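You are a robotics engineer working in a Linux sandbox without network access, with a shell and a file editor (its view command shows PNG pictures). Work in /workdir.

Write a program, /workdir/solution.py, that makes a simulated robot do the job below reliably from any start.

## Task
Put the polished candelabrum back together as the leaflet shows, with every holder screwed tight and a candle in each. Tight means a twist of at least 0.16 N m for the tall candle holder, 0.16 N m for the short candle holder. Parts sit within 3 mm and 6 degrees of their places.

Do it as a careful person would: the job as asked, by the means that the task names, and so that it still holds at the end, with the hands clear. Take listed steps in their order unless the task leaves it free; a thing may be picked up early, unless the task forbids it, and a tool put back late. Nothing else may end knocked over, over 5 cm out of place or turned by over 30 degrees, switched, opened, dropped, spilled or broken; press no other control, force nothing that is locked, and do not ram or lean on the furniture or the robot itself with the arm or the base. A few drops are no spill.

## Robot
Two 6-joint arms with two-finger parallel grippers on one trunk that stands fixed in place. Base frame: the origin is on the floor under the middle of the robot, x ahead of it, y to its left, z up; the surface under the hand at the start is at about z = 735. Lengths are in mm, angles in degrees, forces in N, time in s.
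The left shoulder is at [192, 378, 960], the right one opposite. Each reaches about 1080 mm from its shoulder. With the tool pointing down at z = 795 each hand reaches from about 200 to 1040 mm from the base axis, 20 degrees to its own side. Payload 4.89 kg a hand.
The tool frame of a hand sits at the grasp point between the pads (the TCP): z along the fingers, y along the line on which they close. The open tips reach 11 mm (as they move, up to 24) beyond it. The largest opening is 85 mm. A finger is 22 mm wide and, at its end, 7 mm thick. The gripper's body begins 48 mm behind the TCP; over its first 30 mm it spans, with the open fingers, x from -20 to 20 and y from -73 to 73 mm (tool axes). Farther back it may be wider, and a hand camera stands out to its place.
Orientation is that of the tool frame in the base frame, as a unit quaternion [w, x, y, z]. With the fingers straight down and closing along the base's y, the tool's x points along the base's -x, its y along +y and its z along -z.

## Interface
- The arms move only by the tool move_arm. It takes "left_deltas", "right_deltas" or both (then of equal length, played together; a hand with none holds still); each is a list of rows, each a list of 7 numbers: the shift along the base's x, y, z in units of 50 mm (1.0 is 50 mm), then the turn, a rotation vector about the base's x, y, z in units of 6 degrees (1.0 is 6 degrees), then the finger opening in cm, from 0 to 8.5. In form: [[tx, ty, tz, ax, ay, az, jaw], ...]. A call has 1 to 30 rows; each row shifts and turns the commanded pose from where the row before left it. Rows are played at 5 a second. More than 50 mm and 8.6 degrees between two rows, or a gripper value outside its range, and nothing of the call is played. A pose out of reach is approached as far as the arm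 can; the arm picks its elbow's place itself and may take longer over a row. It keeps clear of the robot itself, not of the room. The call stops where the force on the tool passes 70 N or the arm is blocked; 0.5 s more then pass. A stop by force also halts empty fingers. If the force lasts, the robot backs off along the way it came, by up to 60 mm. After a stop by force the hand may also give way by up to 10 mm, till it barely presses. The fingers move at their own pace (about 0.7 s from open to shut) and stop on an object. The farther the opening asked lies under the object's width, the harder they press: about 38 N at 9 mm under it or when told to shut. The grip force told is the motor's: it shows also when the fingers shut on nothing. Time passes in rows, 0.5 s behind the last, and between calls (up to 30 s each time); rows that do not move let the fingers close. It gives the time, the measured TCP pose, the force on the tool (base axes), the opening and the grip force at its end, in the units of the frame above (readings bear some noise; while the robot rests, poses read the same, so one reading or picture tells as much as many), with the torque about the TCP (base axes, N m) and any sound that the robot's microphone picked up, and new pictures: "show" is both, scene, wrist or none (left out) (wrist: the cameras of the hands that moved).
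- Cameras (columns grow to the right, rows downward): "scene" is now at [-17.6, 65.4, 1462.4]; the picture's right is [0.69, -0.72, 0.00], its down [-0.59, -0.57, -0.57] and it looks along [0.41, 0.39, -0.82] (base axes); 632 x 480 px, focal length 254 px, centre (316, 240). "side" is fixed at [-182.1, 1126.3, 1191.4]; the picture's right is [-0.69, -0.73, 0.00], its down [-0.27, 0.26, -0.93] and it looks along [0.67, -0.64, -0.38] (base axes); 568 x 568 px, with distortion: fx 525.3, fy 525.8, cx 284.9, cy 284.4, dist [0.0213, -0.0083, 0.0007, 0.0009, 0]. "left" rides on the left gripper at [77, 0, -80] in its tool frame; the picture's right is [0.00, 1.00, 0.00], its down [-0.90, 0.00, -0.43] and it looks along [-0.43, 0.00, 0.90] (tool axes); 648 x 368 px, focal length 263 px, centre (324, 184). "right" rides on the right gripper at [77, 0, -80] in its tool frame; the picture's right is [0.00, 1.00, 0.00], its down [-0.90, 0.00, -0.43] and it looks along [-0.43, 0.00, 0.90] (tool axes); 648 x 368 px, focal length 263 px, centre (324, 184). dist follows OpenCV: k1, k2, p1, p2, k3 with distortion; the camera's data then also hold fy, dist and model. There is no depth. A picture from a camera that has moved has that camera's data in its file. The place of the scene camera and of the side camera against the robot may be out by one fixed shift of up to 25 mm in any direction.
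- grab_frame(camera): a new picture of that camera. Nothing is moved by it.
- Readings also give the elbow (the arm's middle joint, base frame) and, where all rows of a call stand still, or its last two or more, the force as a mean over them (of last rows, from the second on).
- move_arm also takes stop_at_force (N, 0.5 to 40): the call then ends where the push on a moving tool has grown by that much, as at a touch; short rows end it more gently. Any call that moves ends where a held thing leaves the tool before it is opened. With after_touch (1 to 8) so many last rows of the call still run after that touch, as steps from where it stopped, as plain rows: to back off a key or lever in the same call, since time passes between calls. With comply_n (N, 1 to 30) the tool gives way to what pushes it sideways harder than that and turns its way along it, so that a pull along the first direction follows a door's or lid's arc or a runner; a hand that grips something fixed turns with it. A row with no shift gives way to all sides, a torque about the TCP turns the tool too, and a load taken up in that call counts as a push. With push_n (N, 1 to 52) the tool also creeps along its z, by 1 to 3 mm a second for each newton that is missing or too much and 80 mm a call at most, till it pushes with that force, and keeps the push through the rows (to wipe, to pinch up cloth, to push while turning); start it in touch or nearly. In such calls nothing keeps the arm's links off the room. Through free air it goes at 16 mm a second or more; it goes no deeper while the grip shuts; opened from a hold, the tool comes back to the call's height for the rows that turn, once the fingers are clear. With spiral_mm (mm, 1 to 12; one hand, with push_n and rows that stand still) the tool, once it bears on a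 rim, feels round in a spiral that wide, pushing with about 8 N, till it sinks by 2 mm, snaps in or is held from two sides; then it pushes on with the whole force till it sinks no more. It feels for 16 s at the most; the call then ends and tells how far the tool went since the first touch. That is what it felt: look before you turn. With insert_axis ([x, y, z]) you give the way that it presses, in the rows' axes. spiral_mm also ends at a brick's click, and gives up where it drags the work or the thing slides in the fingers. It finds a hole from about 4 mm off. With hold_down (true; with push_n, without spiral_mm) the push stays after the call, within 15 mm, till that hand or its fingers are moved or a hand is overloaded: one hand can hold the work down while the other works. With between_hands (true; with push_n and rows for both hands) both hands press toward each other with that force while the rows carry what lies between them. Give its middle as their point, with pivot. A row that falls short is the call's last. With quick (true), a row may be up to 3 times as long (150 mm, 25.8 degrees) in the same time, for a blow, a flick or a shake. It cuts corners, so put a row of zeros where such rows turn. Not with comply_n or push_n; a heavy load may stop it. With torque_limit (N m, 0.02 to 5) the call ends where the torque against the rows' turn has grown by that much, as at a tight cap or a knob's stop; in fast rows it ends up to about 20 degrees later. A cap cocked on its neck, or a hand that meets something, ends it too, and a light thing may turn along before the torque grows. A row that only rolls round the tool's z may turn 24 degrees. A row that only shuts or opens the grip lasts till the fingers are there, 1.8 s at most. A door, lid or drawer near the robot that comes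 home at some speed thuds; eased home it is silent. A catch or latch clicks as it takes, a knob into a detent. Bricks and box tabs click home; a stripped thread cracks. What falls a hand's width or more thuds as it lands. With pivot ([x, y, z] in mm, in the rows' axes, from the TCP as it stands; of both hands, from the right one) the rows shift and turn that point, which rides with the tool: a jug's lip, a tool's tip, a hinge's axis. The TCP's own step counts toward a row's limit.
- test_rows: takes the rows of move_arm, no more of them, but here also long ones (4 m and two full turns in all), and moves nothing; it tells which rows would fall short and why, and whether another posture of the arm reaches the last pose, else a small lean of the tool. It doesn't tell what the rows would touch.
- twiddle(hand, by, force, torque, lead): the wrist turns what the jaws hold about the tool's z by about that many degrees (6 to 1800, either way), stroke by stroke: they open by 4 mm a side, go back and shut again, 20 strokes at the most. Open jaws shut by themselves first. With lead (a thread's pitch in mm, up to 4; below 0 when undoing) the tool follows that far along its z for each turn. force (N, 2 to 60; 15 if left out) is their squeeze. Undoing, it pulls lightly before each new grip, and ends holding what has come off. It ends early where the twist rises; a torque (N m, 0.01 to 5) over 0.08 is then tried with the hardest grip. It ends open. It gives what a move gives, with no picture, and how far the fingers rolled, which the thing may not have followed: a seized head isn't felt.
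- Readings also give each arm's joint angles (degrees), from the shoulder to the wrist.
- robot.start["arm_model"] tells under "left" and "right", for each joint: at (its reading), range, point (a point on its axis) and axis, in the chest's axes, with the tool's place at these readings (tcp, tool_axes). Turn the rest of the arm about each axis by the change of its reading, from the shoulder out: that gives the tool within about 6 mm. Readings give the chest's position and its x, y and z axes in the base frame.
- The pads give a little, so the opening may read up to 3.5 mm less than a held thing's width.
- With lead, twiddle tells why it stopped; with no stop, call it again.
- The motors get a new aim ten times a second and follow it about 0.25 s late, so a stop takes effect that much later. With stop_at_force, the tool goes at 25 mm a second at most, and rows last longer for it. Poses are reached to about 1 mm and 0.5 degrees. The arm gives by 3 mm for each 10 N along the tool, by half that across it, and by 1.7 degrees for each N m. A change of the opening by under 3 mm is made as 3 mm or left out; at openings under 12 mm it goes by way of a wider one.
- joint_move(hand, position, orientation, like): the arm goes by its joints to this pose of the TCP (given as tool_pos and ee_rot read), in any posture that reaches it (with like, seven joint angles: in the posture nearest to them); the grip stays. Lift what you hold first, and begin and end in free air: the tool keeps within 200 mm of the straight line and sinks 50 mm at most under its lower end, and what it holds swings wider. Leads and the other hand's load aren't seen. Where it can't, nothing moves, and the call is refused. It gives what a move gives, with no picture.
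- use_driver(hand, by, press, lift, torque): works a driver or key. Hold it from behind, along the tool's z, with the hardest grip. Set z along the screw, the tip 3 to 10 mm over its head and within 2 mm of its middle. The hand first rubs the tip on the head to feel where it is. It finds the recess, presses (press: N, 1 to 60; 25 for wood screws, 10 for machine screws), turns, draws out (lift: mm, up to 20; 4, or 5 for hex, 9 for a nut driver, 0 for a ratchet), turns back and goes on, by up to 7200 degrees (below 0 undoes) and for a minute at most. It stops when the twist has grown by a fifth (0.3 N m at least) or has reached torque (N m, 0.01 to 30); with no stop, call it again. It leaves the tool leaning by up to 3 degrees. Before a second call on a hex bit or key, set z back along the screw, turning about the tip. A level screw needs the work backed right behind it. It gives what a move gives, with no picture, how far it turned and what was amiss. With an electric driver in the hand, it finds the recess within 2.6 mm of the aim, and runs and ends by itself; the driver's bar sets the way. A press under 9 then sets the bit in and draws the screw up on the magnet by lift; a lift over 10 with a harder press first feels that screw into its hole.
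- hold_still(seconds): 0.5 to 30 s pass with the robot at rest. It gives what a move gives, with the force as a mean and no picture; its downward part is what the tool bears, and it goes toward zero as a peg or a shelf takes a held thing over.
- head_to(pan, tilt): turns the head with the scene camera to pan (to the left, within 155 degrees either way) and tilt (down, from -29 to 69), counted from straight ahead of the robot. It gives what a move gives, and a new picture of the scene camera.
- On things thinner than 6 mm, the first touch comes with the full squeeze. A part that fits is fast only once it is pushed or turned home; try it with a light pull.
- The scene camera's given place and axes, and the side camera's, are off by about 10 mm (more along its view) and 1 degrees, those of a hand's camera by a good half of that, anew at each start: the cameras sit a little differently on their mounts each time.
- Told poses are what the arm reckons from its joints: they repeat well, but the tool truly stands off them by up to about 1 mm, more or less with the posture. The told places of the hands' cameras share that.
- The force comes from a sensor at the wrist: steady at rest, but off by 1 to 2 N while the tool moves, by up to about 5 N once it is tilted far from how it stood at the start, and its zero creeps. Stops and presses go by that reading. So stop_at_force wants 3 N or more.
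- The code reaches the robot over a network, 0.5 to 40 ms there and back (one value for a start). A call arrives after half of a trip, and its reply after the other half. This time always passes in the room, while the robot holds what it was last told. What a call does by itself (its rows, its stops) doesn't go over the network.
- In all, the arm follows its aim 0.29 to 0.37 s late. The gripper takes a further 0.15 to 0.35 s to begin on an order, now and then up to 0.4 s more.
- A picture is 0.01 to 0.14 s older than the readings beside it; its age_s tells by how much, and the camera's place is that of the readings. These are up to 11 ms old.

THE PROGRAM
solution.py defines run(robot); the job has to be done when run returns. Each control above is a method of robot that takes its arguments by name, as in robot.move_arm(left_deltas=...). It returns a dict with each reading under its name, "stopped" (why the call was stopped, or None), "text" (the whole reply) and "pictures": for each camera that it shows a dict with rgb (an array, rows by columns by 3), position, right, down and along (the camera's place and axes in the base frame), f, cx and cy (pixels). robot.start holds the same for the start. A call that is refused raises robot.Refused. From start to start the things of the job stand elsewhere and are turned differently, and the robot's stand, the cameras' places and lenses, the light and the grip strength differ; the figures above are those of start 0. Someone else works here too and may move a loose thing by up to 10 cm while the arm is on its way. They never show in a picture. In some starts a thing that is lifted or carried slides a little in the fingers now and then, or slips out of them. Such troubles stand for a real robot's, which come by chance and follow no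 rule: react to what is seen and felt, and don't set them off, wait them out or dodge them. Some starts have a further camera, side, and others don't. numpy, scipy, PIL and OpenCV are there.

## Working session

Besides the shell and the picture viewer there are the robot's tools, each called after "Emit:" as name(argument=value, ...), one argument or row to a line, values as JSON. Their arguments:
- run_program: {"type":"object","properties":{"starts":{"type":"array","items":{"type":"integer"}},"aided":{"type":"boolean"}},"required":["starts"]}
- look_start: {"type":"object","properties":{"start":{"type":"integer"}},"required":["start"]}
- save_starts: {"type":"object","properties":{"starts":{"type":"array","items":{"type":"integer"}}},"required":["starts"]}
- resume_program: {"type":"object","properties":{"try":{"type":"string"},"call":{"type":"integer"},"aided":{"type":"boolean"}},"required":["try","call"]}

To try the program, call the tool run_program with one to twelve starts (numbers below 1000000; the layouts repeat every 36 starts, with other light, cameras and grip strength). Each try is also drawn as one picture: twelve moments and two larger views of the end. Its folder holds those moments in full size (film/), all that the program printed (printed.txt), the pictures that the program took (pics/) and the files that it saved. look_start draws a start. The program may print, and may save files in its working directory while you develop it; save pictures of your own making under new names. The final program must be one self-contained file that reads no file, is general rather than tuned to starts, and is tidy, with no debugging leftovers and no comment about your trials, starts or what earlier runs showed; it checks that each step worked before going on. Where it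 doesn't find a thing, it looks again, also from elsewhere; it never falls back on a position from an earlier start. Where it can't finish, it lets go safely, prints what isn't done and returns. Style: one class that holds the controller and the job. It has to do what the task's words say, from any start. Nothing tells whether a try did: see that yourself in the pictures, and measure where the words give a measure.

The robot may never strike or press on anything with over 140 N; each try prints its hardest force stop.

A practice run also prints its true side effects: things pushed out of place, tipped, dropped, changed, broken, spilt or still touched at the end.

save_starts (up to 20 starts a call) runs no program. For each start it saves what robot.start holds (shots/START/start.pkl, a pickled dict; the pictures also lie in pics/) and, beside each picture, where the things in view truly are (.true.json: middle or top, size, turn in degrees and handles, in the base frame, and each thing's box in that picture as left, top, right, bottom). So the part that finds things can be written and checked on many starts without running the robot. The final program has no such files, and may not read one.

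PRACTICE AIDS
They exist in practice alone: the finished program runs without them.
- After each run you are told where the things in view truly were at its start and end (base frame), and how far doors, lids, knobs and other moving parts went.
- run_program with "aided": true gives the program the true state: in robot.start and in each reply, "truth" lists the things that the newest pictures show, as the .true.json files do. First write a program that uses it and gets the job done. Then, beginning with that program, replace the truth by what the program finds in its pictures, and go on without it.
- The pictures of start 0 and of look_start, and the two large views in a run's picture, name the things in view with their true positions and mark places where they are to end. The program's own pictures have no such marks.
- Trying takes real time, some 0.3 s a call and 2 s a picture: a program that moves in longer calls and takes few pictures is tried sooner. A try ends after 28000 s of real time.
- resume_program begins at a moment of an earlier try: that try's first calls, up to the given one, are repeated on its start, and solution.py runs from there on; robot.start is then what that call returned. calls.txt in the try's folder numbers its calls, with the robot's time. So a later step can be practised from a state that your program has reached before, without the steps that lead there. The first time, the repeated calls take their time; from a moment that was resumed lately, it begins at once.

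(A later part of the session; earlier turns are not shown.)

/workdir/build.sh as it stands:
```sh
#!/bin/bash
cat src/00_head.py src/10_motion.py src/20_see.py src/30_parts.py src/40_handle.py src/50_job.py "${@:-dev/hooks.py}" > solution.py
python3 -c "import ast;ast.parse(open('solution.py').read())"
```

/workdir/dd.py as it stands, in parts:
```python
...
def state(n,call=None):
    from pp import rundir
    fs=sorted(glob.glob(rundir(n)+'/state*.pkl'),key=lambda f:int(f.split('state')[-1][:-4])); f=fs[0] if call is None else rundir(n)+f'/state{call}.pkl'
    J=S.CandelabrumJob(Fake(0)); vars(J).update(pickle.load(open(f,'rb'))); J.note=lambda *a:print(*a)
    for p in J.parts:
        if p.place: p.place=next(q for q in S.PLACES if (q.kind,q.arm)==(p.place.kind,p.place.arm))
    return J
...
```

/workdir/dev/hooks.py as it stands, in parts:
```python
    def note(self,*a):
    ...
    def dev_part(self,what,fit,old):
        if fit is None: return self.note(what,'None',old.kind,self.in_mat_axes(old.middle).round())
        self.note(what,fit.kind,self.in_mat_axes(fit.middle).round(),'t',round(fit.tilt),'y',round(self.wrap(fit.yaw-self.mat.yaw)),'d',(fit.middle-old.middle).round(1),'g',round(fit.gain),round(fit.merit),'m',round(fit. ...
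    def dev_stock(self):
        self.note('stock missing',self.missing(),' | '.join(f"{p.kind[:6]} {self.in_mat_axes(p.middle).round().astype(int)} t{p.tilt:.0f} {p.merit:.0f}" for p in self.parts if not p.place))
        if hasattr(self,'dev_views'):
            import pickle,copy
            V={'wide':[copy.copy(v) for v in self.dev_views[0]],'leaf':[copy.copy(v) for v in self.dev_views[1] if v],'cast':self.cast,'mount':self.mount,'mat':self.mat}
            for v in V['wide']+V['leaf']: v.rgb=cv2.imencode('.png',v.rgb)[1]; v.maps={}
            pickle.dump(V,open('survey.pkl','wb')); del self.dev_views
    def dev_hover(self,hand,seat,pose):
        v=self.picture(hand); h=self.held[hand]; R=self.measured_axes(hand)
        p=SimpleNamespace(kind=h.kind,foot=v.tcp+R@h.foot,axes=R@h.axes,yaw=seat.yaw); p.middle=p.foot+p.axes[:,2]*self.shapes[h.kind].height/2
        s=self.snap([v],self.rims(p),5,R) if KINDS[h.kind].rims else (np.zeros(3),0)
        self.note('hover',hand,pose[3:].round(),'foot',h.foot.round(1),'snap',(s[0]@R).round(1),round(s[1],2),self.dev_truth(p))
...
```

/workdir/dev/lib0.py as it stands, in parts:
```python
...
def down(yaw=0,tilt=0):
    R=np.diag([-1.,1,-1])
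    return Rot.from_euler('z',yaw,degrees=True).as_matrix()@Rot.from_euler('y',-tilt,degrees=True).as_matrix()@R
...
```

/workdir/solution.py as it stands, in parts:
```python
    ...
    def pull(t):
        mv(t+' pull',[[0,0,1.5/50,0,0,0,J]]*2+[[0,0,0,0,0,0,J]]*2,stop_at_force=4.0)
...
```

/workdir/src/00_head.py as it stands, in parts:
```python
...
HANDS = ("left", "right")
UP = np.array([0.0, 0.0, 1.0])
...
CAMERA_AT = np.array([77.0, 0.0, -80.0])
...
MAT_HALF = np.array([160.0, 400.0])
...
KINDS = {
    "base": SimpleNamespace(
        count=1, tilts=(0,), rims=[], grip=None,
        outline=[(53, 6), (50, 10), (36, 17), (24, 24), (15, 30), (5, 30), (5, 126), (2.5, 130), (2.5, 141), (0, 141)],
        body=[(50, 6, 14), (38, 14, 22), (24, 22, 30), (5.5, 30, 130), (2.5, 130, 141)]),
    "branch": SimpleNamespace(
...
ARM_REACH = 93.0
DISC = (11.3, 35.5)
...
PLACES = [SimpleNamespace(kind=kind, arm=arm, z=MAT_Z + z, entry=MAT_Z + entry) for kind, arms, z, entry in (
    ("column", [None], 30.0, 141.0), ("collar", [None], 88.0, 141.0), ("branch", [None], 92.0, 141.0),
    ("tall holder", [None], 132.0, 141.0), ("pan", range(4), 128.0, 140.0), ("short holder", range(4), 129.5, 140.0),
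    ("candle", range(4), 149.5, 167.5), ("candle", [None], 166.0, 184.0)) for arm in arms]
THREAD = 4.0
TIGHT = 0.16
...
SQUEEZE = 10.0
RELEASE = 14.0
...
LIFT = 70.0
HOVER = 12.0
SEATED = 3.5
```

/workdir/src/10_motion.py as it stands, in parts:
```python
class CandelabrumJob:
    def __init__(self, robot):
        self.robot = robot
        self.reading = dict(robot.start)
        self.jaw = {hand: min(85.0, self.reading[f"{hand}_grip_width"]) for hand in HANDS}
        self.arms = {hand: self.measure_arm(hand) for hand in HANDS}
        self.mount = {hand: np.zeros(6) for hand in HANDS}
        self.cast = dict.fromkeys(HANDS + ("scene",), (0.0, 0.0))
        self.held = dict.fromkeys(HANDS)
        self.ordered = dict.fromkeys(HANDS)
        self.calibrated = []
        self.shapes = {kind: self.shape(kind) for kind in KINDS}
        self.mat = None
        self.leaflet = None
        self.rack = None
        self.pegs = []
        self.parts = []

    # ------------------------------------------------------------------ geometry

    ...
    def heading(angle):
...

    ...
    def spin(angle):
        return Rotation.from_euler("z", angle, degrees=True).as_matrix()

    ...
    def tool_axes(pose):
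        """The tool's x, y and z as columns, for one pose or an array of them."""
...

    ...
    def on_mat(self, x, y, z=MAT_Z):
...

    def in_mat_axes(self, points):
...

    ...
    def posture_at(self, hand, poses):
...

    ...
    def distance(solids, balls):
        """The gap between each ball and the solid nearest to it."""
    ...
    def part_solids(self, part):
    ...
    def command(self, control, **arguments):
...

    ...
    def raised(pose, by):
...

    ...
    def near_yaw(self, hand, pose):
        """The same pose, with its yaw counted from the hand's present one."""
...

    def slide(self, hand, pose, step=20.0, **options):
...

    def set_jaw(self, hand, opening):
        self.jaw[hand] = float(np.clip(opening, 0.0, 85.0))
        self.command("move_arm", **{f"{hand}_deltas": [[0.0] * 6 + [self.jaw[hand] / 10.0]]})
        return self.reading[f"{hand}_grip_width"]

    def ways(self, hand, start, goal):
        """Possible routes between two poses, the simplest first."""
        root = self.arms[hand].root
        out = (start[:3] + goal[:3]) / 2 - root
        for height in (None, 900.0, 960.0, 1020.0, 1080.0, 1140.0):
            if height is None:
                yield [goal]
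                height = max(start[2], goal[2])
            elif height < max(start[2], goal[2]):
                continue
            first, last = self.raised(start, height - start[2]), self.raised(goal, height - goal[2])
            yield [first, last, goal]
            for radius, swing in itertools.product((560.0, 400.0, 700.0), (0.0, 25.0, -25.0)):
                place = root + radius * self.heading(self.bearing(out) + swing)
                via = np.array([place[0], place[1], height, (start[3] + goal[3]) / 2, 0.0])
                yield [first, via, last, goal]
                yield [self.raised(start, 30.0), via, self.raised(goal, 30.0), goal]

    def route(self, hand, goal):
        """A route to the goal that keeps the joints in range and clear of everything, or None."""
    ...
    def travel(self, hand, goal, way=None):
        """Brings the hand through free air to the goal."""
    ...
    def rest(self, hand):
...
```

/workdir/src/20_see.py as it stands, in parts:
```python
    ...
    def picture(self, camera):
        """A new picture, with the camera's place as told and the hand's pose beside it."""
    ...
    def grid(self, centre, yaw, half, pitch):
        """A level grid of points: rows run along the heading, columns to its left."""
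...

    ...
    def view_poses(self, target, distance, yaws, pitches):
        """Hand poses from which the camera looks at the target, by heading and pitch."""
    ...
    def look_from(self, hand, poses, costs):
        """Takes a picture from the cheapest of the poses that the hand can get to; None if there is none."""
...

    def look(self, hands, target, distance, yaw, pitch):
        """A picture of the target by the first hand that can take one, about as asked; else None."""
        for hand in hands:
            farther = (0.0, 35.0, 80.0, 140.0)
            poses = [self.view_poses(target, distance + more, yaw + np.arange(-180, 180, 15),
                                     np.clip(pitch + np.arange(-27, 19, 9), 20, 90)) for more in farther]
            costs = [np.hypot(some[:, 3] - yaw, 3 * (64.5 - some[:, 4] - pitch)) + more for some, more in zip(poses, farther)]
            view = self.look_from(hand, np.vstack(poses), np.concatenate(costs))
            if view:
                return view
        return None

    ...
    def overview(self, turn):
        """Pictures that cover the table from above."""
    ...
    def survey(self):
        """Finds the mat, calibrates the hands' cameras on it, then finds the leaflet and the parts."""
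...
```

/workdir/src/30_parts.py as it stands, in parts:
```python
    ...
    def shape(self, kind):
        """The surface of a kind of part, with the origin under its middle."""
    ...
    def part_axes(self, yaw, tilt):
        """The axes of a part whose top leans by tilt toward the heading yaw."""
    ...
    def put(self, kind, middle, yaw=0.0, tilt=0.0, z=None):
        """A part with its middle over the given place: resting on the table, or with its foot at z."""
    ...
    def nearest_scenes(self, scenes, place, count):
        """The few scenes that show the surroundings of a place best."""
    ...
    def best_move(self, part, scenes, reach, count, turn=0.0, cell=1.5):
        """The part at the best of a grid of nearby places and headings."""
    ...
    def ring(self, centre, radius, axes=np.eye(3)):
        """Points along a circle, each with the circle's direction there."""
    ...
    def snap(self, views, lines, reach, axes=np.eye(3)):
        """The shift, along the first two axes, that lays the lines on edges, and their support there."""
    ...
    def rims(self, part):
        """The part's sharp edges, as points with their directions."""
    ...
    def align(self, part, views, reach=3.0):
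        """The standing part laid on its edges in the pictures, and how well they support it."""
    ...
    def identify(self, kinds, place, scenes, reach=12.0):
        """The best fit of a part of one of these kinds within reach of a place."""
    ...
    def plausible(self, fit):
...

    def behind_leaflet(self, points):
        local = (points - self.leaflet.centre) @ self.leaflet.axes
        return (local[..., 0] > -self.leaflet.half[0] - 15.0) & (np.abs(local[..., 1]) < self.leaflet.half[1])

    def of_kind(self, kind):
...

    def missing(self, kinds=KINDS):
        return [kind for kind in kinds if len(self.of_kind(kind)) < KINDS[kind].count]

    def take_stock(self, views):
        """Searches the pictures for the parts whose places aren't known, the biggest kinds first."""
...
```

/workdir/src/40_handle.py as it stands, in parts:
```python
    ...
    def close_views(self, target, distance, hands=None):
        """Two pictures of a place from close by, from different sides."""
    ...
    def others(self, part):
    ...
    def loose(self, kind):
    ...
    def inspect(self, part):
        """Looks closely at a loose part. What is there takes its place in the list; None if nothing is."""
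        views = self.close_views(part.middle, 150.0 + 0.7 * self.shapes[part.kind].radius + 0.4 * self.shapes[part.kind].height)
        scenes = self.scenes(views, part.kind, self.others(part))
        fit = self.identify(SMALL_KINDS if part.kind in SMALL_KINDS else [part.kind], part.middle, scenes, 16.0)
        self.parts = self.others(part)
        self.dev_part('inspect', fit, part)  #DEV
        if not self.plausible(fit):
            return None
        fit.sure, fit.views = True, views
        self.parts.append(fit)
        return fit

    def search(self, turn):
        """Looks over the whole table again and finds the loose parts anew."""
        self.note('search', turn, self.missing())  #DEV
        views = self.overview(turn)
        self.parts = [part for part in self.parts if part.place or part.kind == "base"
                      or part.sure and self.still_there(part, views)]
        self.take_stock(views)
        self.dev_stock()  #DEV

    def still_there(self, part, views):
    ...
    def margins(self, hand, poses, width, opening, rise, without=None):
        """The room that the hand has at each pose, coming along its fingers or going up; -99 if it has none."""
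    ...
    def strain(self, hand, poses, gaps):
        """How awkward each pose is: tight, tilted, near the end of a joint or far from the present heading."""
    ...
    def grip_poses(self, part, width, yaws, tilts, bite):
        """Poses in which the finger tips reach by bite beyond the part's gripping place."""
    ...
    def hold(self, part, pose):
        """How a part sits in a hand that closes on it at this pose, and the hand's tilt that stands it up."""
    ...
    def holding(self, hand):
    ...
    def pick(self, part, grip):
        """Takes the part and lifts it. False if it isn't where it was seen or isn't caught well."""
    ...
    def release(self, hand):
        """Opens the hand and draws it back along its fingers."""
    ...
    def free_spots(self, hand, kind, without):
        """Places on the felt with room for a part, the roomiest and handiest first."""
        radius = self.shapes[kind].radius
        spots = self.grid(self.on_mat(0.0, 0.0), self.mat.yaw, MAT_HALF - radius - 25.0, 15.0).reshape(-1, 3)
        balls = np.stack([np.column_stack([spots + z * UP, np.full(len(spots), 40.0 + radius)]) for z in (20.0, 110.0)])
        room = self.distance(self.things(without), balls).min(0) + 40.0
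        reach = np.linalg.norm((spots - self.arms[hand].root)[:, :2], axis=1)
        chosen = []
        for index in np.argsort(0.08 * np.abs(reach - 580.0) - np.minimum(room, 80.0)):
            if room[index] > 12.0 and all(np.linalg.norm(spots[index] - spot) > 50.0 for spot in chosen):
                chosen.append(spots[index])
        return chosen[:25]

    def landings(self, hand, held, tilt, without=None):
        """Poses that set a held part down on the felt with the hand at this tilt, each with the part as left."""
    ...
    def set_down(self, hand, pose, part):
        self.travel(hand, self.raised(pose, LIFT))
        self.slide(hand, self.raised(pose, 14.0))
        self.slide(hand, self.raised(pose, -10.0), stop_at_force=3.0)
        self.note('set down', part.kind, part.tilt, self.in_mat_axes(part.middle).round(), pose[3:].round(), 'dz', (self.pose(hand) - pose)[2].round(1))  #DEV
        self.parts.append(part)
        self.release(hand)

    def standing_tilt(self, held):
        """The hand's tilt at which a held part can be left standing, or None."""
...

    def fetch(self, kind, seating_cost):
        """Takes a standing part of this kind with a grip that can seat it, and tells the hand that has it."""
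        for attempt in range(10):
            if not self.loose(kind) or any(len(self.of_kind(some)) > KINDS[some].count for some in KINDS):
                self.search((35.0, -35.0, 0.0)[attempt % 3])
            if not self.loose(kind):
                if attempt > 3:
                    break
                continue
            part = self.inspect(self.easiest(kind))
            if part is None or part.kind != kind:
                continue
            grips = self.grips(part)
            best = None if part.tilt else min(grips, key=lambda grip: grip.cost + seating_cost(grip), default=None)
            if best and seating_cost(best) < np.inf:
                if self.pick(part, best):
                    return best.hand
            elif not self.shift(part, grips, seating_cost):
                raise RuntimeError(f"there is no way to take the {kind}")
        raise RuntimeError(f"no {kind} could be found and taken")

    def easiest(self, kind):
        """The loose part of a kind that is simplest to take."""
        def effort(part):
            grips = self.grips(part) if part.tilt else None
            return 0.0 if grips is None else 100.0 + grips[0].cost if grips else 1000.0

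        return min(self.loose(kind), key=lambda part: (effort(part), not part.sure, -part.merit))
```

```bash
cd /workdir && python3 - <<'E'
import re
def sub(f,a,b):
    s=open(f).read(); assert s.count(a)==1,(f,a,s.count(a)); open(f,'w').write(s.replace(a,b))
sub('src/00_head.py','("short holder", range(4), 129.5, 140.0),\n    ("candle", range(4), 149.5, 167.5)','("short holder", range(4), 131.0, 140.0),\n    ("candle", range(4), 151.0, 169.0)')
sub('src/00_head.py','SEATED = 3.5\n','SEATED = 3.5\nSPREAD = 175.0\n')
sub('src/00_head.py','        self.parts = []\n','        self.parts = []\n        self.lost = False\n')
sub('src/10_motion.py','''                via = np.array([place[0], place[1], height, (start[3] + goal[3]) / 2, 0.0])
''','''                if self.held[hand]:
                    place = self.on_mat(*np.clip(self.in_mat_axes(place)[:2], 40.0 - MAT_HALF, MAT_HALF - 40.0))
                via = np.array([place[0], place[1], height, (start[3] + goal[3]) / 2, 0.0])
''')
sub('src/10_motion.py','''    def set_jaw(self, hand, opening):
        self.jaw[hand] = float(np.clip(opening, 0.0, 85.0))
        self.command("move_arm", **{f"{hand}_deltas": [[0.0] * 6 + [self.jaw[hand] / 10.0]]})
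        return self.reading[f"{hand}_grip_width"]
''','''    def set_jaw(self, hand, opening):
        self.jaw[hand] = float(np.clip(opening, 0.0, 85.0))
        self.command("move_arm", **{f"{hand}_deltas": [[0.0] * 6 + [self.jaw[hand] / 10.0]]})
        return self.reading[f"{hand}_grip_width"]

    def bear_down(self, hand, rows, turn=0.0, **options):
        """Rows in which the hand pushes down on the spot, turning by so much in all."""
        self.ordered[hand] = None
        row = [0.0] * 5 + [turn / rows / 6.0, self.jaw[hand] / 10.0]
        return self.command("move_arm", **{f"{hand}_deltas": [row] * rows}, **options)["stopped"]
''')
sub('src/20_see.py','''            poses = [self.view_poses(target, distance + more, yaw + np.arange(-180, 180, 15),
                                     np.clip(pitch + np.arange(-27, 19, 9), 20, 90)) for more in farther]
            costs = [np.hypot(some[:, 3] - yaw, 3 * (64.5 - some[:, 4] - pitch)) + more for some, more in zip(poses, farther)]
            view = self.look_from(hand, np.vstack(poses), np.concatenate(costs))
''','''            poses = [self.view_poses(target, distance + more, yaw + np.arange(-180, 180, 15),
                                     np.clip(pitch + np.arange(-27, 19, 9), 20, 90)) for more in farther]
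            costs = [np.hypot(some[:, 3] - yaw, 3 * (64.5 - some[:, 4] - pitch)) + more for some, more in zip(poses, farther)]
            poses, costs = np.vstack(poses), np.concatenate(costs)
            view = self.look_from(hand, poses, costs + 10.0 * self.obstruction(poses, target))
''')
sub('src/20_see.py','''    def look(self, hands, target,''','''    def obstruction(self, poses, target):
        """For each pose, by how many mm known things reach into the camera's line to the target."""
        eyes = poses[:, None, :3] + (self.tool_axes(poses) @ CAMERA_AT)[:, None]
        line = target + np.linspace(0.2, 1.0, 14)[:, None] * (eyes - target)
        balls = np.concatenate([line, np.full(line.shape[:2] + (1,), 15.0)], 2)
        around = [solid for part in self.parts for solid in self.part_solids(part)
                  if np.linalg.norm((solid.centre - target)[:2]) > 20.0 or solid.centre[2] > target[2] + 80.0]
        return np.maximum(-self.distance(around, balls).min(1), 0.0)

    def look(self, hands, target,''')
sub('src/30_parts.py','''    def behind_leaflet(self, points):
''','''    def behind_leaflet(self, points):
        if not self.leaflet:
            return False
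''')
f='src/40_handle.py'
sub(f,'''        if not self.plausible(fit):
            return None
        fit.sure''','''        if not self.plausible(fit):
            self.lost = True
            return None
        fit.sure''')
sub(f,'''        self.take_stock(views)
        self.dev_stock()''','''        self.take_stock(views)
        self.lost = False
        self.dev_stock()''')
sub(f,'''        spots = self.grid(self.on_mat(0.0, 0.0), self.mat.yaw, MAT_HALF - radius - 25.0, 15.0).reshape(-1, 3)
''','''        spots = self.grid(self.on_mat(0.0, 0.0), self.mat.yaw, MAT_HALF - radius - 25.0, 15.0).reshape(-1, 3)
        spots = spots[np.linalg.norm(spots - self.base().foot, axis=1) > SPREAD + 15.0]
''')
sub(f,'''        self.slide(hand, self.raised(pose, 14.0))
        self.slide(hand, self.raised(pose, -10.0), stop_at_force=3.0)
''','''        self.slide(hand, self.raised(pose, 35.0))
        self.slide(hand, self.raised(pose, -10.0), stop_at_force=3.0)
''')
s=open(f).read(); s=s[:s.index('    def fetch(self')]
s+='''    def easiest(self, kind):
        """The loose part of a kind that is simplest to take; of equals, the one nearest to the base."""
        def effort(part):
            grips = self.grips(part) if part.tilt else None
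            return 0.0 if grips is None else 100.0 + grips[0].cost if grips else 1000.0

        return min(self.loose(kind), key=lambda part: (effort(part), not part.sure, self.from_base(part)))

    def choose(self, place):
        """A loose part for a place, stood up if it lay, and a grip with which it can be seated there."""
        seating_cost, turns = self.seating_cost(place), [35.0, -35.0, 90.0, -90.0]
        for _ in range(12):
            if self.lost or not self.loose(place.kind):
                if not turns:
                    break
                self.search(turns.pop(0))
                continue
            part = self.inspect(self.easiest(place.kind))
            if part is None or part.kind != place.kind:
                continue
            grips = self.grips(part)
            best = None if part.tilt else min(grips, key=lambda grip: grip.cost + seating_cost(grip), default=None)
            if best and seating_cost(best) < np.inf:
                return part, best
            if not self.shift(part, grips, seating_cost):
                raise RuntimeError(f"there is no way to take the {place.kind}")
        raise RuntimeError(f"no {place.kind} could be found and stood up")

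    def make_room(self):
        """Moves parts from under the branch's spread while they can still be reached."""
        for _ in range(6):
            near = [part for kind in ("tall holder", "short holder") for part in self.loose(kind) if self.from_base(part) < SPREAD]
            if self.lost:
                self.search(35.0)
            elif near:
                part = self.inspect(near[0])
                if part and self.from_base(part) < SPREAD:
                    place = next(place for place in PLACES if place.kind == part.kind)
                    self.shift(part, self.grips(part), self.seating_cost(place))
'''
open(f,'w').write(s)
sub('src/30_parts.py','''    def missing(self, kinds''','''    def base(self):
        return self.of_kind("base")[0]

    def from_base(self, part):
        return np.linalg.norm((part.middle - self.base().foot)[:2])

    def missing(self, kinds''')
E
cat > src/50_job.py <<'E'

    # ------------------------------------------------------------------ the candelabrum

    def fitted(self, place):
        return next((part for part in self.parts if part.place is place), None)

    def seat(self, place):
        """The part of a place as it is to stand there, going by the base."""
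        base = self.base()
        if place.arm is None:
            return self.put(place.kind, base.foot, base.yaw, z=place.z)
        return self.put(place.kind, base.foot + ARM_REACH * self.heading(base.yaw + 90.0 * place.arm), z=place.z)

    def carry_along(self, shift, turn=0.0):
        """Shifts and turns the base and all that is fitted to it."""
        pivot = self.base().foot
        for part in self.parts:
            if part.place or part.kind == "base":
                moved = (pivot + shift + self.spin(turn) @ (part.foot - pivot) - part.foot) * [1, 1, 0]
                part.foot, part.middle, part.yaw = part.foot + moved, part.middle + moved, part.yaw + turn
                part.axes = self.part_axes(part.yaw, part.tilt)

    def find_base(self):
        """Looks over the table for the base, which isn't where it was."""
        base, views = self.base(), self.overview(0.0)
        scenes = self.scenes(views, "base", [])
        fits = [self.identify(["base"], spot, self.nearest_scenes(scenes, spot, 5)) for spot in self.spots(scenes, 100, [752])[:3]]
        found = max(filter(self.plausible, fits), key=lambda fit: fit.merit, default=None)
        self.note('find base', found and (found.foot - base.foot).round())  #DEV
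        if found:
            self.carry_along(found.foot - base.foot, (found.yaw - base.yaw + 45.0) % 90.0 - 45.0)

    def locate(self, place, hand):
        """Looks at the rod, stud or cup of a place with this hand, and tells just where its part is to stand."""
        hands = [hand] + [other for other in self.calibrated if other != hand]
        for _ in range(2):
            base, seat = self.base(), self.seat(place)
            if place.arm is None and place.kind != "candle":
                found, support = self.align(base, self.close_views(base.foot + 60.0 * UP, 215.0, hands), 8.0)
                shift, turn = found.foot - base.foot, found.yaw - base.yaw
            else:
                under = [part for part in self.parts if part.place and part.place.arm == place.arm]
                lines = (self.rims(self.put(under[-1].kind, seat.foot, z=under[-1].z)) if under
                         else self.ring(seat.foot - 0.5 * UP, DISC[0]))
                (shift, support), turn = self.snap(self.close_views(seat.foot, 150.0, hands), lines, 8.0), 0.0
            self.note('locate', hand, shift.round(1), round(turn, 1), round(support, 2))  #DEV
            if support > 0.3:
                self.carry_along(shift, turn)
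                return self.seat(place)
            self.find_base()
        raise RuntimeError(f"the place of the {place.kind} can't be made out")

    def seat_poses(self, hand, held, seat, place):
        """Poses in which this hand can stand the held part on its seat and leave it, the easiest first."""
        if held.kind == "branch":
            yaws = seat.yaw + np.array([45.0, 135.0, 225.0, 315.0])
        else:
            yaws = np.arange(0.0, 360.0, 15.0)
        poses = np.array([[0.0, 0.0, 0.0, yaw, held.upright] for yaw in yaws])
        poses[:, :3] = seat.foot - self.tool_axes(poses) @ held.foot
        gaps = self.margins(hand, poses, held.width, held.width + RELEASE, place.entry - place.z + HOVER)
        if "holder" in held.kind:
            gaps[(self.posture_at(hand, poses).slack[:, 5] < 110.0) | (abs(held.upright) > 1.0)] = -99.0
        costs = self.strain(hand, poses, gaps)
        order = [index for index in np.argsort(costs) if gaps[index] > 0.0]
        return poses[order], costs[order]

    def seating_cost(self, place):
        """A function that tells how awkward it is to seat a part that was taken with a given grip."""
        @functools.lru_cache(maxsize=None)
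        def cost(hand, tilt, bite):
            pose = self.grip_poses(seat, KINDS[place.kind].grip[0], [seat.yaw + 45.0], [tilt], bite)[0]
            return min(self.seat_poses(hand, self.hold(seat, pose), seat, place)[1], default=np.inf)

        seat = self.seat(place)
        return lambda grip: cost(grip.hand, grip.pose[4], grip.bite)

    def touch(self, hand, pose):
        """Goes down till the held part bears; how far that is above the pose, or None if it bore on nothing."""
        free = self.slide(hand, self.raised(pose, -8.0), stop_at_force=3.0)
        self.note('  touch', not free, 'left', (self.pose(hand) - pose)[[2, 0, 1]].round(1), self.reading[f'{hand}_contact_force'], self.reading[f'{hand}_grip_width'])  #DEV
        return None if free or not self.holding(hand) else self.pose(hand)[2] - pose[2]

    def feel_around(self, hand, pose):
        """Searches for the hole under light pressure, and moves the pose over where that ended."""
        ended = self.bear_down(hand, 3, push_n=6.0, spiral_mm=4.0, insert_axis=[0.0, 0.0, -1.0])
        self.note('  spiral', (self.pose(hand) - pose)[[2, 0, 1]].round(1), ended and ended[29:75])  #DEV
        pose[:2] = self.pose(hand)[:2]
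        return bool(ended) and "two sides" in ended

    def lower(self, hand, pose, place):
        """Lets the held part down over its rod or stud, or into its cup. True if it got there."""
        depth, caught = place.entry - place.z, False
        for attempt in range(4):
            left = self.touch(hand, pose)
            if left is None or left > depth + 8.0:
                return False
            if left < SEATED or caught and left < min(depth / 2, 10.0):
                return True
            if attempt < 3:
                caught = self.feel_around(hand, pose)
        return False

    def start_thread(self, hand, pose):
        """Sets the held holder on its stud and gives it a first turn. True if it then stands a light pull."""
        for attempt in range(3):
            left = self.touch(hand, pose)
            if left is None or left > THREAD + 12.0:
                return False
            if attempt or left > THREAD + 1.4:
                self.feel_around(hand, pose)
            self.bear_down(hand, 8, -96.0, push_n=3.0)
            turned = self.pose(hand)
            self.slide(hand, self.raised(turned, 5.0), 1.5, stop_at_force=4.0)
            self.note('  pull', round(turned[2] - pose[2], 1), round(self.pose(hand)[2] - turned[2], 1))  #DEV
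            if self.holding(hand) and self.pose(hand)[2] < turned[2] + 2.0:
                return True
            self.slide(hand, np.array([*self.pose(hand)[:3], *pose[3:]]))
        return False

    def twist(self, hand):
        """The twist, in N m, that the holder between the fingers stands against a small further turn."""
        self.set_jaw(hand, KINDS["tall holder"].grip[0] - SQUEEZE)
        pose, before = self.pose(hand), self.reading[f"{hand}_moment"][2]
        self.slide(hand, pose + [0, 0, 0, -1.5, 0])
        self.note('  twist', before, self.reading[f"{hand}_moment"][2], (self.pose(hand) - pose).round(1))  #DEV
        return abs(self.reading[f"{hand}_moment"][2] - before)

    def screw(self, hand):
        """Screws the holder between the fingers down. True once it is tight."""
        for _ in range(6):
            self.ordered[hand] = None
            z = self.pose(hand)[2]  #DEV
            reply = self.command("twiddle", hand=hand, by=1800.0, force=20.0, torque=1.25 * TIGHT, lead=1.0)
            self.note('  twiddle', reply['stopped'], reply.get('fingers rolled'), 'dz', round(self.pose(hand)[2] - z, 1), self.reading[f'{hand}_grip_width'])  #DEV
            if reply["stopped"] and self.twist(hand) > 1.15 * TIGHT:
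                return True
        return False

    def sits(self, part, views):
        """Whether the pictures show the part on its place."""
        scenes = self.scenes(views, part.kind, [])
        match = self.best_move(part, scenes, 3.0, 5).match
        found, support = self.align(part, views, 3.0) if KINDS[part.kind].rims else (part, 0.0)
        self.note('  sits', len(views), 'match', round(match, 2), 'rim', (found.foot - part.foot).round(1), round(found.yaw - part.yaw, 1), round(support, 2))  #DEV
        return support > 0.2 if KINDS[part.kind].rims else match > 0.2

    def fit(self, place):
        """Brings a part to one place of the leaflet and checks that it sits there."""
        if place.kind == "branch":
            self.make_room()
        part, grip = self.choose(place)
        hand, rise = grip.hand, place.entry - place.z + HOVER
        seat = self.locate(place, hand)
        if not self.pick(part, grip):
            raise RuntimeError(f"the {place.kind} was not caught")
        poses = self.seat_poses(hand, self.held[hand], seat, place)[0]
        pose = next((pose for pose in poses[:8] if self.route(hand, self.raised(pose, rise + 15.0))), None)
        if pose is None:
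            raise RuntimeError(f"there is no way to the place of the {place.kind}")
        self.travel(hand, self.raised(pose, rise + 15.0))
        pose = self.near_yaw(hand, pose)
        self.dev_hover(hand, seat, pose)  #DEV
        screwed = "holder" in place.kind
        if not (self.start_thread(hand, pose) if screwed else self.lower(hand, pose, place)):
            self.slide(hand, self.raised(pose, rise + 15.0), 10.0)
            raise RuntimeError(f"the {place.kind} did not go onto its place")
        tight = not screwed or self.screw(hand)
        self.release(hand)
        seat.place = place
        self.parts.append(seat)
        self.dev_part('placed', seat, seat)  #DEV
        if not (self.sits(seat, [self.picture(hand)]) or self.sits(seat, self.close_views(seat.middle, 170.0))):
            self.parts, self.lost = self.others(seat), True
            raise RuntimeError(f"the {place.kind} does not sit on its place")
        if not tight:
            raise RuntimeError(f"the {place.kind} did not get tight")

    def recover(self):
        """Frees both hands: what one still holds is set down on the felt."""
        for hand in HANDS:
            held = self.held[hand]
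            if held and not self.holding(hand):
                self.held[hand], self.lost = None, True
                self.slide(hand, self.raised(self.pose(hand), 40.0))
            elif held:
                tilt = self.standing_tilt(held)
                for pose, part in self.landings(hand, held, self.pose(hand)[4] if tilt is None else tilt):
                    if self.route(hand, self.raised(pose, LIFT)):
                        self.set_down(hand, pose, part)
                        break
                else:
                    raise RuntimeError(f"there is no room to set the {held.kind} down")

    def assemble(self):
        self.take_stock(self.survey())
        self.dev_stock()  #DEV
        for place in PLACES:
            for attempt in range(5):
                try:
                    self.note('=====', place.kind, place.arm)  #DEV
                    self.recover()
                    self.fit(place)
                    break
                except (RuntimeError, self.robot.Refused) as trouble:
                    self.note('TROUBLE', trouble)  #DEV
                    if self.fitted(place):
                        return
            else:
                return
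        for hand in HANDS:
            self.rest(hand)
E
./build.sh
```

```text
Traceback (most recent call last):
  File "<stdin>", line 6, in <module>
  File "<stdin>", line 3, in sub
AssertionError: ('src/00_head.py', '        self.parts = []\n', 0)
```

```bash
cd /workdir && grep -n "self.parts = \[\]" src/*.py; tail -5 src/00_head.py; python3 - <<'E'
import re
def sub(f,a,b):
    s=open(f).read(); assert s.count(a)==1,(f,a,s.count(a)); open(f,'w').write(s.replace(a,b))
sub('src/10_motion.py','        self.parts = []\n','        self.parts = []\n        self.lost = False\n')
sub('src/10_motion.py','''                via = np.array([place[0], place[1], height, (start[3] + goal[3]) / 2, 0.0])
''','''                if self.held[hand]:
                    place = self.on_mat(*np.clip(self.in_mat_axes(place)[:2], 40.0 - MAT_HALF, MAT_HALF - 40.0))
                via = np.array([place[0], place[1], height, (start[3] + goal[3]) / 2, 0.0])
''')
sub('src/10_motion.py','''        return self.reading[f"{hand}_grip_width"]

    def ways''','''        return self.reading[f"{hand}_grip_width"]

    def bear_down(self, hand, rows, turn=0.0, **options):
        """Rows in which the hand pushes down on the spot, turning by so much in all."""
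        self.ordered[hand] = None
        row = [0.0] * 5 + [turn / rows / 6.0, self.jaw[hand] / 10.0]
        return self.command("move_arm", **{f"{hand}_deltas": [row] * rows}, **options)["stopped"]

    def ways''')
sub('src/20_see.py','''            view = self.look_from(hand, np.vstack(poses), np.concatenate(costs))
''','''            poses, costs = np.vstack(poses), np.concatenate(costs)
            view = self.look_from(hand, poses, costs + 10.0 * self.obstruction(poses, target))
''')
sub('src/20_see.py','''    def look(self, hands, target,''','''    def obstruction(self, poses, target):
        """For each pose, by how many mm known things reach into the camera's line to the target."""
        eyes = poses[:, None, :3] + (self.tool_axes(poses) @ CAMERA_AT)[:, None]
        line = target + np.linspace(0.2, 1.0, 14)[:, None] * (eyes - target)
        balls = np.concatenate([line, np.full(line.shape[:2] + (1,), 15.0)], 2)
        around = [solid for part in self.parts for solid in self.part_solids(part)
                  if np.linalg.norm((solid.centre - target)[:2]) > 20.0 or solid.centre[2] > target[2] + 80.0]
        return np.maximum(-self.distance(around, balls).min(1), 0.0)

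    def look(self, hands, target,''')
sub('src/30_parts.py','''    def behind_leaflet(self, points):
''','''    def behind_leaflet(self, points):
        if not self.leaflet:
            return False
''')
f='src/40_handle.py'
sub(f,'''        if not self.plausible(fit):
            return None
        fit.sure''','''        if not self.plausible(fit):
            self.lost = True
            return None
        fit.sure''')
sub(f,'''        self.take_stock(views)
        self.dev_stock()''','''        self.take_stock(views)
        self.lost = False
        self.dev_stock()''')
sub(f,'''        spots = self.grid(self.on_mat(0.0, 0.0), self.mat.yaw, MAT_HALF - radius - 25.0, 15.0).reshape(-1, 3)
''','''        spots = self.grid(self.on_mat(0.0, 0.0), self.mat.yaw, MAT_HALF - radius - 25.0, 15.0).reshape(-1, 3)
        spots = spots[np.linalg.norm(spots - self.base().foot, axis=1) > SPREAD + 15.0]
''')
sub(f,'''        self.slide(hand, self.raised(pose, 14.0))
        self.slide(hand, self.raised(pose, -10.0), stop_at_force=3.0)
''','''        self.slide(hand, self.raised(pose, 35.0))
        self.slide(hand, self.raised(pose, -10.0), stop_at_force=3.0)
''')
s=open(f).read(); s=s[:s.index('    def fetch(self')]
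s+='''    def easiest(self, kind):
        """The loose part of a kind that is simplest to take; of equals, the one nearest to the base."""
        def effort(part):
            grips = self.grips(part) if part.tilt else None
            return 0.0 if grips is None else 100.0 + grips[0].cost if grips else 1000.0

        return min(self.loose(kind), key=lambda part: (effort(part), not part.sure, self.from_base(part)))

    def choose(self, place):
        """A loose part for a place, stood up if it lay, and a grip with which it can be seated there."""
        seating_cost, turns = self.seating_cost(place), [35.0, -35.0, 90.0, -90.0]
        for _ in range(12):
            if self.lost or not self.loose(place.kind):
                if not turns:
                    break
                self.search(turns.pop(0))
                continue
            part = self.inspect(self.easiest(place.kind))
            if part is None or part.kind != place.kind:
                continue
            grips = self.grips(part)
            best = None if part.tilt else min(grips, key=lambda grip: grip.cost + seating_cost(grip), default=None)
            if best and seating_cost(best) < np.inf:
                return part, best
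            if not self.shift(part, grips, seating_cost):
                raise RuntimeError(f"there is no way to take the {place.kind}")
        raise RuntimeError(f"no {place.kind} could be found and stood up")

    def make_room(self):
        """Moves parts from under the branch's spread while they can still be reached."""
        for _ in range(6):
            near = [part for kind in ("tall holder", "short holder") for part in self.loose(kind) if self.from_base(part) < SPREAD]
            if self.lost:
                self.search(35.0)
            elif near:
                part = self.inspect(near[0])
                if part and self.from_base(part) < SPREAD:
                    place = next(place for place in PLACES if place.kind == part.kind)
                    self.shift(part, self.grips(part), self.seating_cost(place))
'''
open(f,'w').write(s)
sub('src/30_parts.py','''    def missing(self, kinds''','''    def base(self):
        return self.of_kind("base")[0]

    def from_base(self, part):
        return np.linalg.norm((part.middle - self.base().foot)[:2])

    def missing(self, kinds''')
E
./build.sh && python3 -m pyflakes solution.py 2>&1 | head; cat > t22.py <<'E'
from dd import *
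J=state('runs/023_start5'); J.lost=False
p=J.loose('short holder')[0]
poses=J.view_poses(p.middle,170.,np.arange(0,360,30),[50,66,84])
t=time.time();print(J.obstruction(poses,p.middle).reshape(-1,3).T.round(),time.time()-t)
print(J.free_spots('left','short holder',p)[:3])
E
python3 t22.py
```

```text
src/10_motion.py:19:        self.parts = []
BACK_OFF = 65.0
LIFT = 70.0
HOVER = 12.0
SEATED = 3.5
SPREAD = 175.0
python3.13: No module named pyflakes
[[24.  0.  0.  0.  0.  0.  0.  0.  0.  0.  0.  0.]
 [20.  5.  0.  0.  0.  0.  0.  0.  0.  0.  0.  5.]
 [27. 23. 19. 19. 15. 12. 11. 11. 14. 18. 19. 20.]] 0.005700826644897461
[array([626.8, 293.8, 743. ]), array([596.8, 203.8, 743. ]), array([581.8, 143.8, 743. ])]
```

Emit:
run_program(
  starts=[5,1,17,22],
  aided=true,
)

```text
start 5: the program ran to its end; ended at 1812 s after 573 calls; force stops 0; side effects: none; picture: runs/025_start5/film.png
truly, at the start (base frame, mm): fluted column middle [564.0, 11.0, 772.0], turned 80.0 degrees; round collar middle [920.0, -220.0, 745.0], turned 63.0 degrees; candelabrum branch middle [824.0, 207.0, 766.0], turned 104.0 degrees; drip pan middle [585.0, -238.0, 758.0], turned -90.0 degrees; drip pan middle [585.0, -323.0, 758.0], turned -90.0 degrees; drip pan middle [670.0, -238.0, 758.0], turned -90.0 degrees; drip pan middle [670.0, -323.0, 758.0], turned -90.0 degrees; ivory candle middle [800.0, -153.0, 793.0], turned -90.0 degrees; ivory candle middle [800.0, -213.0, 793.0], turned -90.0 degrees; ivory candle middle [800.0, -273.0, 793.0], turned -90.0 degrees; ivory candle middle [800.0, -333.0, 793.0], turned -90.0 degrees; ivory candle middle [800.0, -393.0, 793.0], turned -90.0 degrees; tall candle holder middle [586.0, -153.0, 757.0], turned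 -123.0 degrees; short candle holder middle [624.0, 99.0, 758.0], turned 81.0 degrees; short candle holder middle [637.0, 254.0, 758.0], turned 151.0 degrees; short candle holder middle [583.0, 332.0, 758.0], turned -121.0 degrees
truly, at the end (base frame, mm): fluted column middle [673.0, -49.0, 802.0], turned 80.0 degrees; round collar middle [673.0, -49.0, 841.0], turned 78.0 degrees; candelabrum branch middle [672.0, -49.0, 858.0], turned 89.0 degrees; drip pan middle [673.0, 42.0, 876.0], turned -106.0 degrees; drip pan middle [671.0, -141.0, 876.0], turned -91.0 degrees; drip pan middle [764.0, -50.0, 876.0], turned -91.0 degrees; drip pan middle [580.0, -48.0, 876.0], turned -91.0 degrees; ivory candle middle [763.0, -50.0, 940.0], turned -90.0 degrees; ivory candle middle [673.0, 43.0, 940.0], turned -75.0 degrees; ivory candle middle [580.0, -47.0, 940.0], turned -75.0 degrees; ivory candle middle [671.0, -141.0, 940.0], turned -90.0 degrees; ivory candle middle [672.0, -50.0, 955.0], turned -90.0 degrees; tall candle holder middle [672.0, -49.0, 901.0], turned 123.0 degrees; short candle holder middle [764.0, -50.0, 893.0], turned -99.0 degrees; short candle holder middle [671.0, -141.0, 893.0], turned -59.0 degrees; short candle holder middle [673.0, 43.0, 893.0], turned -107.0 degrees
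fitted 17 troubles 0 searches 0 spirals 3 heard 0 cpu 108

start 1: the program ran to its end; ended at 807 s after 305 calls; force stops 0; side effects: socket on the floor; picture: runs/025_start1/film.png
truly, at the start (base frame, mm): fluted column middle [691.0, -73.0, 772.0], turned 75.0 degrees; round collar middle [863.0, -12.0, 753.0], turned -29.0 degrees; candelabrum branch middle [1002.0, 161.0, 766.0], turned -90.0 degrees; drip pan middle [564.0, -52.0, 758.0], turned -135.0 degrees; drip pan middle [503.0, -112.0, 758.0], turned -135.0 degrees; drip pan middle [624.0, -112.0, 758.0], turned -135.0 degrees; drip pan middle [564.0, -172.0, 758.0], turned -135.0 degrees; ivory candle middle [776.0, -144.0, 793.0], turned -135.0 degrees; ivory candle middle [733.0, -186.0, 793.0], turned -135.0 degrees; ivory candle middle [691.0, -228.0, 793.0], turned -135.0 degrees; ivory candle middle [648.0, -271.0, 793.0], turned -135.0 degrees; ivory candle middle [606.0, -313.0, 793.0], turned -135.0 degrees; tall candle holder middle [735.0, 172.0, 756.0], turned -141.0 degrees; short candle holder middle [829.0, 214.0, 762.0], turned -45.0 degrees; short candle holder middle [882.0, 267.0, 762.0], turned -45.0 degrees; short candle holder middle [947.0, 374.0, 758.0], turned 34.0 degrees
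truly, at the end (base frame, mm): fluted column middle [689.0, 103.0, 802.0], turned 57.0 degrees; round collar middle [689.0, 103.0, 841.0], turned -22.0 degrees; candelabrum branch middle [689.0, 103.0, 858.0], turned -59.0 degrees; drip pan middle [642.0, 181.0, 876.0], turned -142.0 degrees; drip pan middle [604.0, -55.0, 748.0], turned -110.0 degrees; drip pan middle [768.0, 150.0, 876.0], turned -127.0 degrees; drip pan middle [611.0, 55.0, 876.0], turned -80.0 degrees; ivory candle middle [717.0, -100.0, 793.0], turned -158.0 degrees; ivory candle middle [670.0, -139.0, 793.0], turned -152.0 degrees; ivory candle middle [624.0, -175.0, 793.0], turned -151.0 degrees; ivory candle middle [578.0, -215.0, 793.0], turned -155.0 degrees; ivory candle middle [532.0, -253.0, 793.0], turned -152.0 degrees; tall candle holder middle [689.0, 103.0, 901.0], turned -53.0 degrees; short candle holder middle [804.0, 252.0, 762.0], turned -50.0 degrees; short candle holder middle [863.0, 301.0, 762.0], turned -51.0 degrees; short candle holder middle [1225.0, 681.0, 15.0], turned -118.0 degrees
fitted 7 troubles 6 searches 3 spirals 1 heard 1 cpu 92

start 17: the program ran to its end; ended at 26 s after 8 calls; force stops 0; side effects: none; picture: runs/025_start17/film.png
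truly, at the start (base frame, mm): fluted column middle [496.0, 534.0, 772.0], turned 5.0 degrees; round collar middle [547.0, 399.0, 753.0], turned 178.0 degrees; candelabrum branch middle [485.0, 723.0, 766.0], turned -66.0 degrees; drip pan middle [285.0, 262.0, 758.0], turned -90.0 degrees; drip pan middle [285.0, 177.0, 758.0], turned -90.0 degrees; drip pan middle [370.0, 262.0, 758.0], turned -90.0 degrees; drip pan middle [370.0, 177.0, 758.0], turned -90.0 degrees; ivory candle middle [500.0, 347.0, 793.0], turned -90.0 degrees; ivory candle middle [500.0, 287.0, 793.0], turned -90.0 degrees; ivory candle middle [500.0, 227.0, 793.0], turned -90.0 degrees; ivory candle middle [500.0, 167.0, 793.0], turned -90.0 degrees; ivory candle middle [500.0, 107.0, 793.0], turned -90.0 degrees; tall candle holder middle [602.0, 386.0, 749.0], turned 162.0 degrees; short candle holder middle [271.0, 658.0, 758.0], turned 136.0 degrees; short candle holder middle [285.0, 712.0, 762.0], turned 0.0 degrees; short candle holder middle [320.0, 811.0, 758.0], turned -80.0 degrees
truly, at the end (base frame, mm): fluted column middle [496.0, 534.0, 772.0], turned 5.0 degrees; round collar middle [547.0, 399.0, 753.0], turned 178.0 degrees; candelabrum branch middle [485.0, 723.0, 766.0], turned -66.0 degrees; drip pan middle [285.0, 262.0, 758.0], turned -90.0 degrees; drip pan middle [285.0, 177.0, 758.0], turned -90.0 degrees; drip pan middle [370.0, 262.0, 758.0], turned -90.0 degrees; drip pan middle [370.0, 177.0, 758.0], turned -90.0 degrees; ivory candle middle [500.0, 347.0, 793.0], turned -90.0 degrees; ivory candle middle [500.0, 287.0, 793.0], turned -90.0 degrees; ivory candle middle [500.0, 227.0, 793.0], turned -90.0 degrees; ivory candle middle [500.0, 167.0,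 793.0], turned -90.0 degrees; ivory candle middle [500.0, 107.0, 793.0], turned -90.0 degrees; tall candle holder middle [602.0, 386.0, 749.0], turned 162.0 degrees; short candle holder middle [271.0, 658.0, 758.0], turned 136.0 degrees; short candle holder middle [285.0, 712.0, 762.0], turned 0.0 degrees; short candle holder middle [320.0, 811.0, 758.0], turned -80.0 degrees
EXC
fitted 0 troubles 0 searches 0 spirals 0 heard 0 cpu 14

start 22: the program ran to its end; ended at 1147 s after 375 calls; force stops 0; side effects: none; picture: runs/025_start22/film.png
truly, at the start (base frame, mm): fluted column middle [749.0, 385.0, 754.0], turned -67.0 degrees; round collar middle [419.0, 361.0, 753.0], turned 178.0 degrees; candelabrum branch middle [601.0, 609.0, 766.0], turned -17.0 degrees; drip pan middle [435.0, 162.0, 758.0], turned -90.0 degrees; drip pan middle [435.0, 77.0, 758.0], turned -90.0 degrees; drip pan middle [520.0, 162.0, 758.0], turned -90.0 degrees; drip pan middle [520.0, 77.0, 758.0], turned -90.0 degrees; ivory candle middle [650.0, 247.0, 793.0], turned -90.0 degrees; ivory candle middle [650.0, 187.0, 793.0], turned -90.0 degrees; ivory candle middle [650.0, 127.0, 793.0], turned -90.0 degrees; ivory candle middle [650.0, 67.0, 793.0], turned -90.0 degrees; ivory candle middle [650.0, 7.0, 793.0], turned -90.0 degrees; tall candle holder middle [527.0, 219.0, 757.0], turned -61.0 degrees; short candle holder middle [412.0, 498.0, 758.0], turned 120.0 degrees; short candle holder middle [435.0, 612.0, 762.0], turned 0.0 degrees; short candle holder middle [426.0, 735.0, 758.0], turned 100.0 degrees
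truly, at the end (base frame, mm): fluted column middle [527.0, 347.0, 802.0], turned -168.0 degrees; round collar middle [527.0, 346.0, 841.0], turned 173.0 degrees; candelabrum branch middle [527.0, 346.0, 858.0], turned -1.0 degrees; drip pan middle [528.0, 437.0, 876.0], turned -60.0 degrees; drip pan middle [525.0, 254.0, 876.0], turned -75.0 degrees; drip pan middle [619.0, 345.0, 876.0], turned -90.0 degrees; drip pan middle [434.0, 348.0, 876.0], turned -60.0 degrees; ivory candle middle [650.0, 247.0, 793.0], turned -90.0 degrees; ivory candle middle [650.0, 187.0, 793.0], turned -90.0 degrees; ivory candle middle [650.0, 127.0, 793.0], turned -90.0 degrees; ivory candle middle [650.0, 67.0, 793.0], turned -90.0 degrees; ivory candle middle [650.0, 7.0, 793.0], turned -90.0 degrees; tall candle holder middle [527.0, 346.0, 901.0], turned -75.0 degrees; short candle holder middle [412.0, 498.0, 758.0], turned 120.0 degrees; short candle holder middle [619.0, 345.0, 893.0], turned -24.0 degrees; short candle holder middle [426.0, 735.0, 758.0], turned 100.0 degrees
fitted 9 troubles 5 searches 0 spirals 3 heard 0 cpu 474
```

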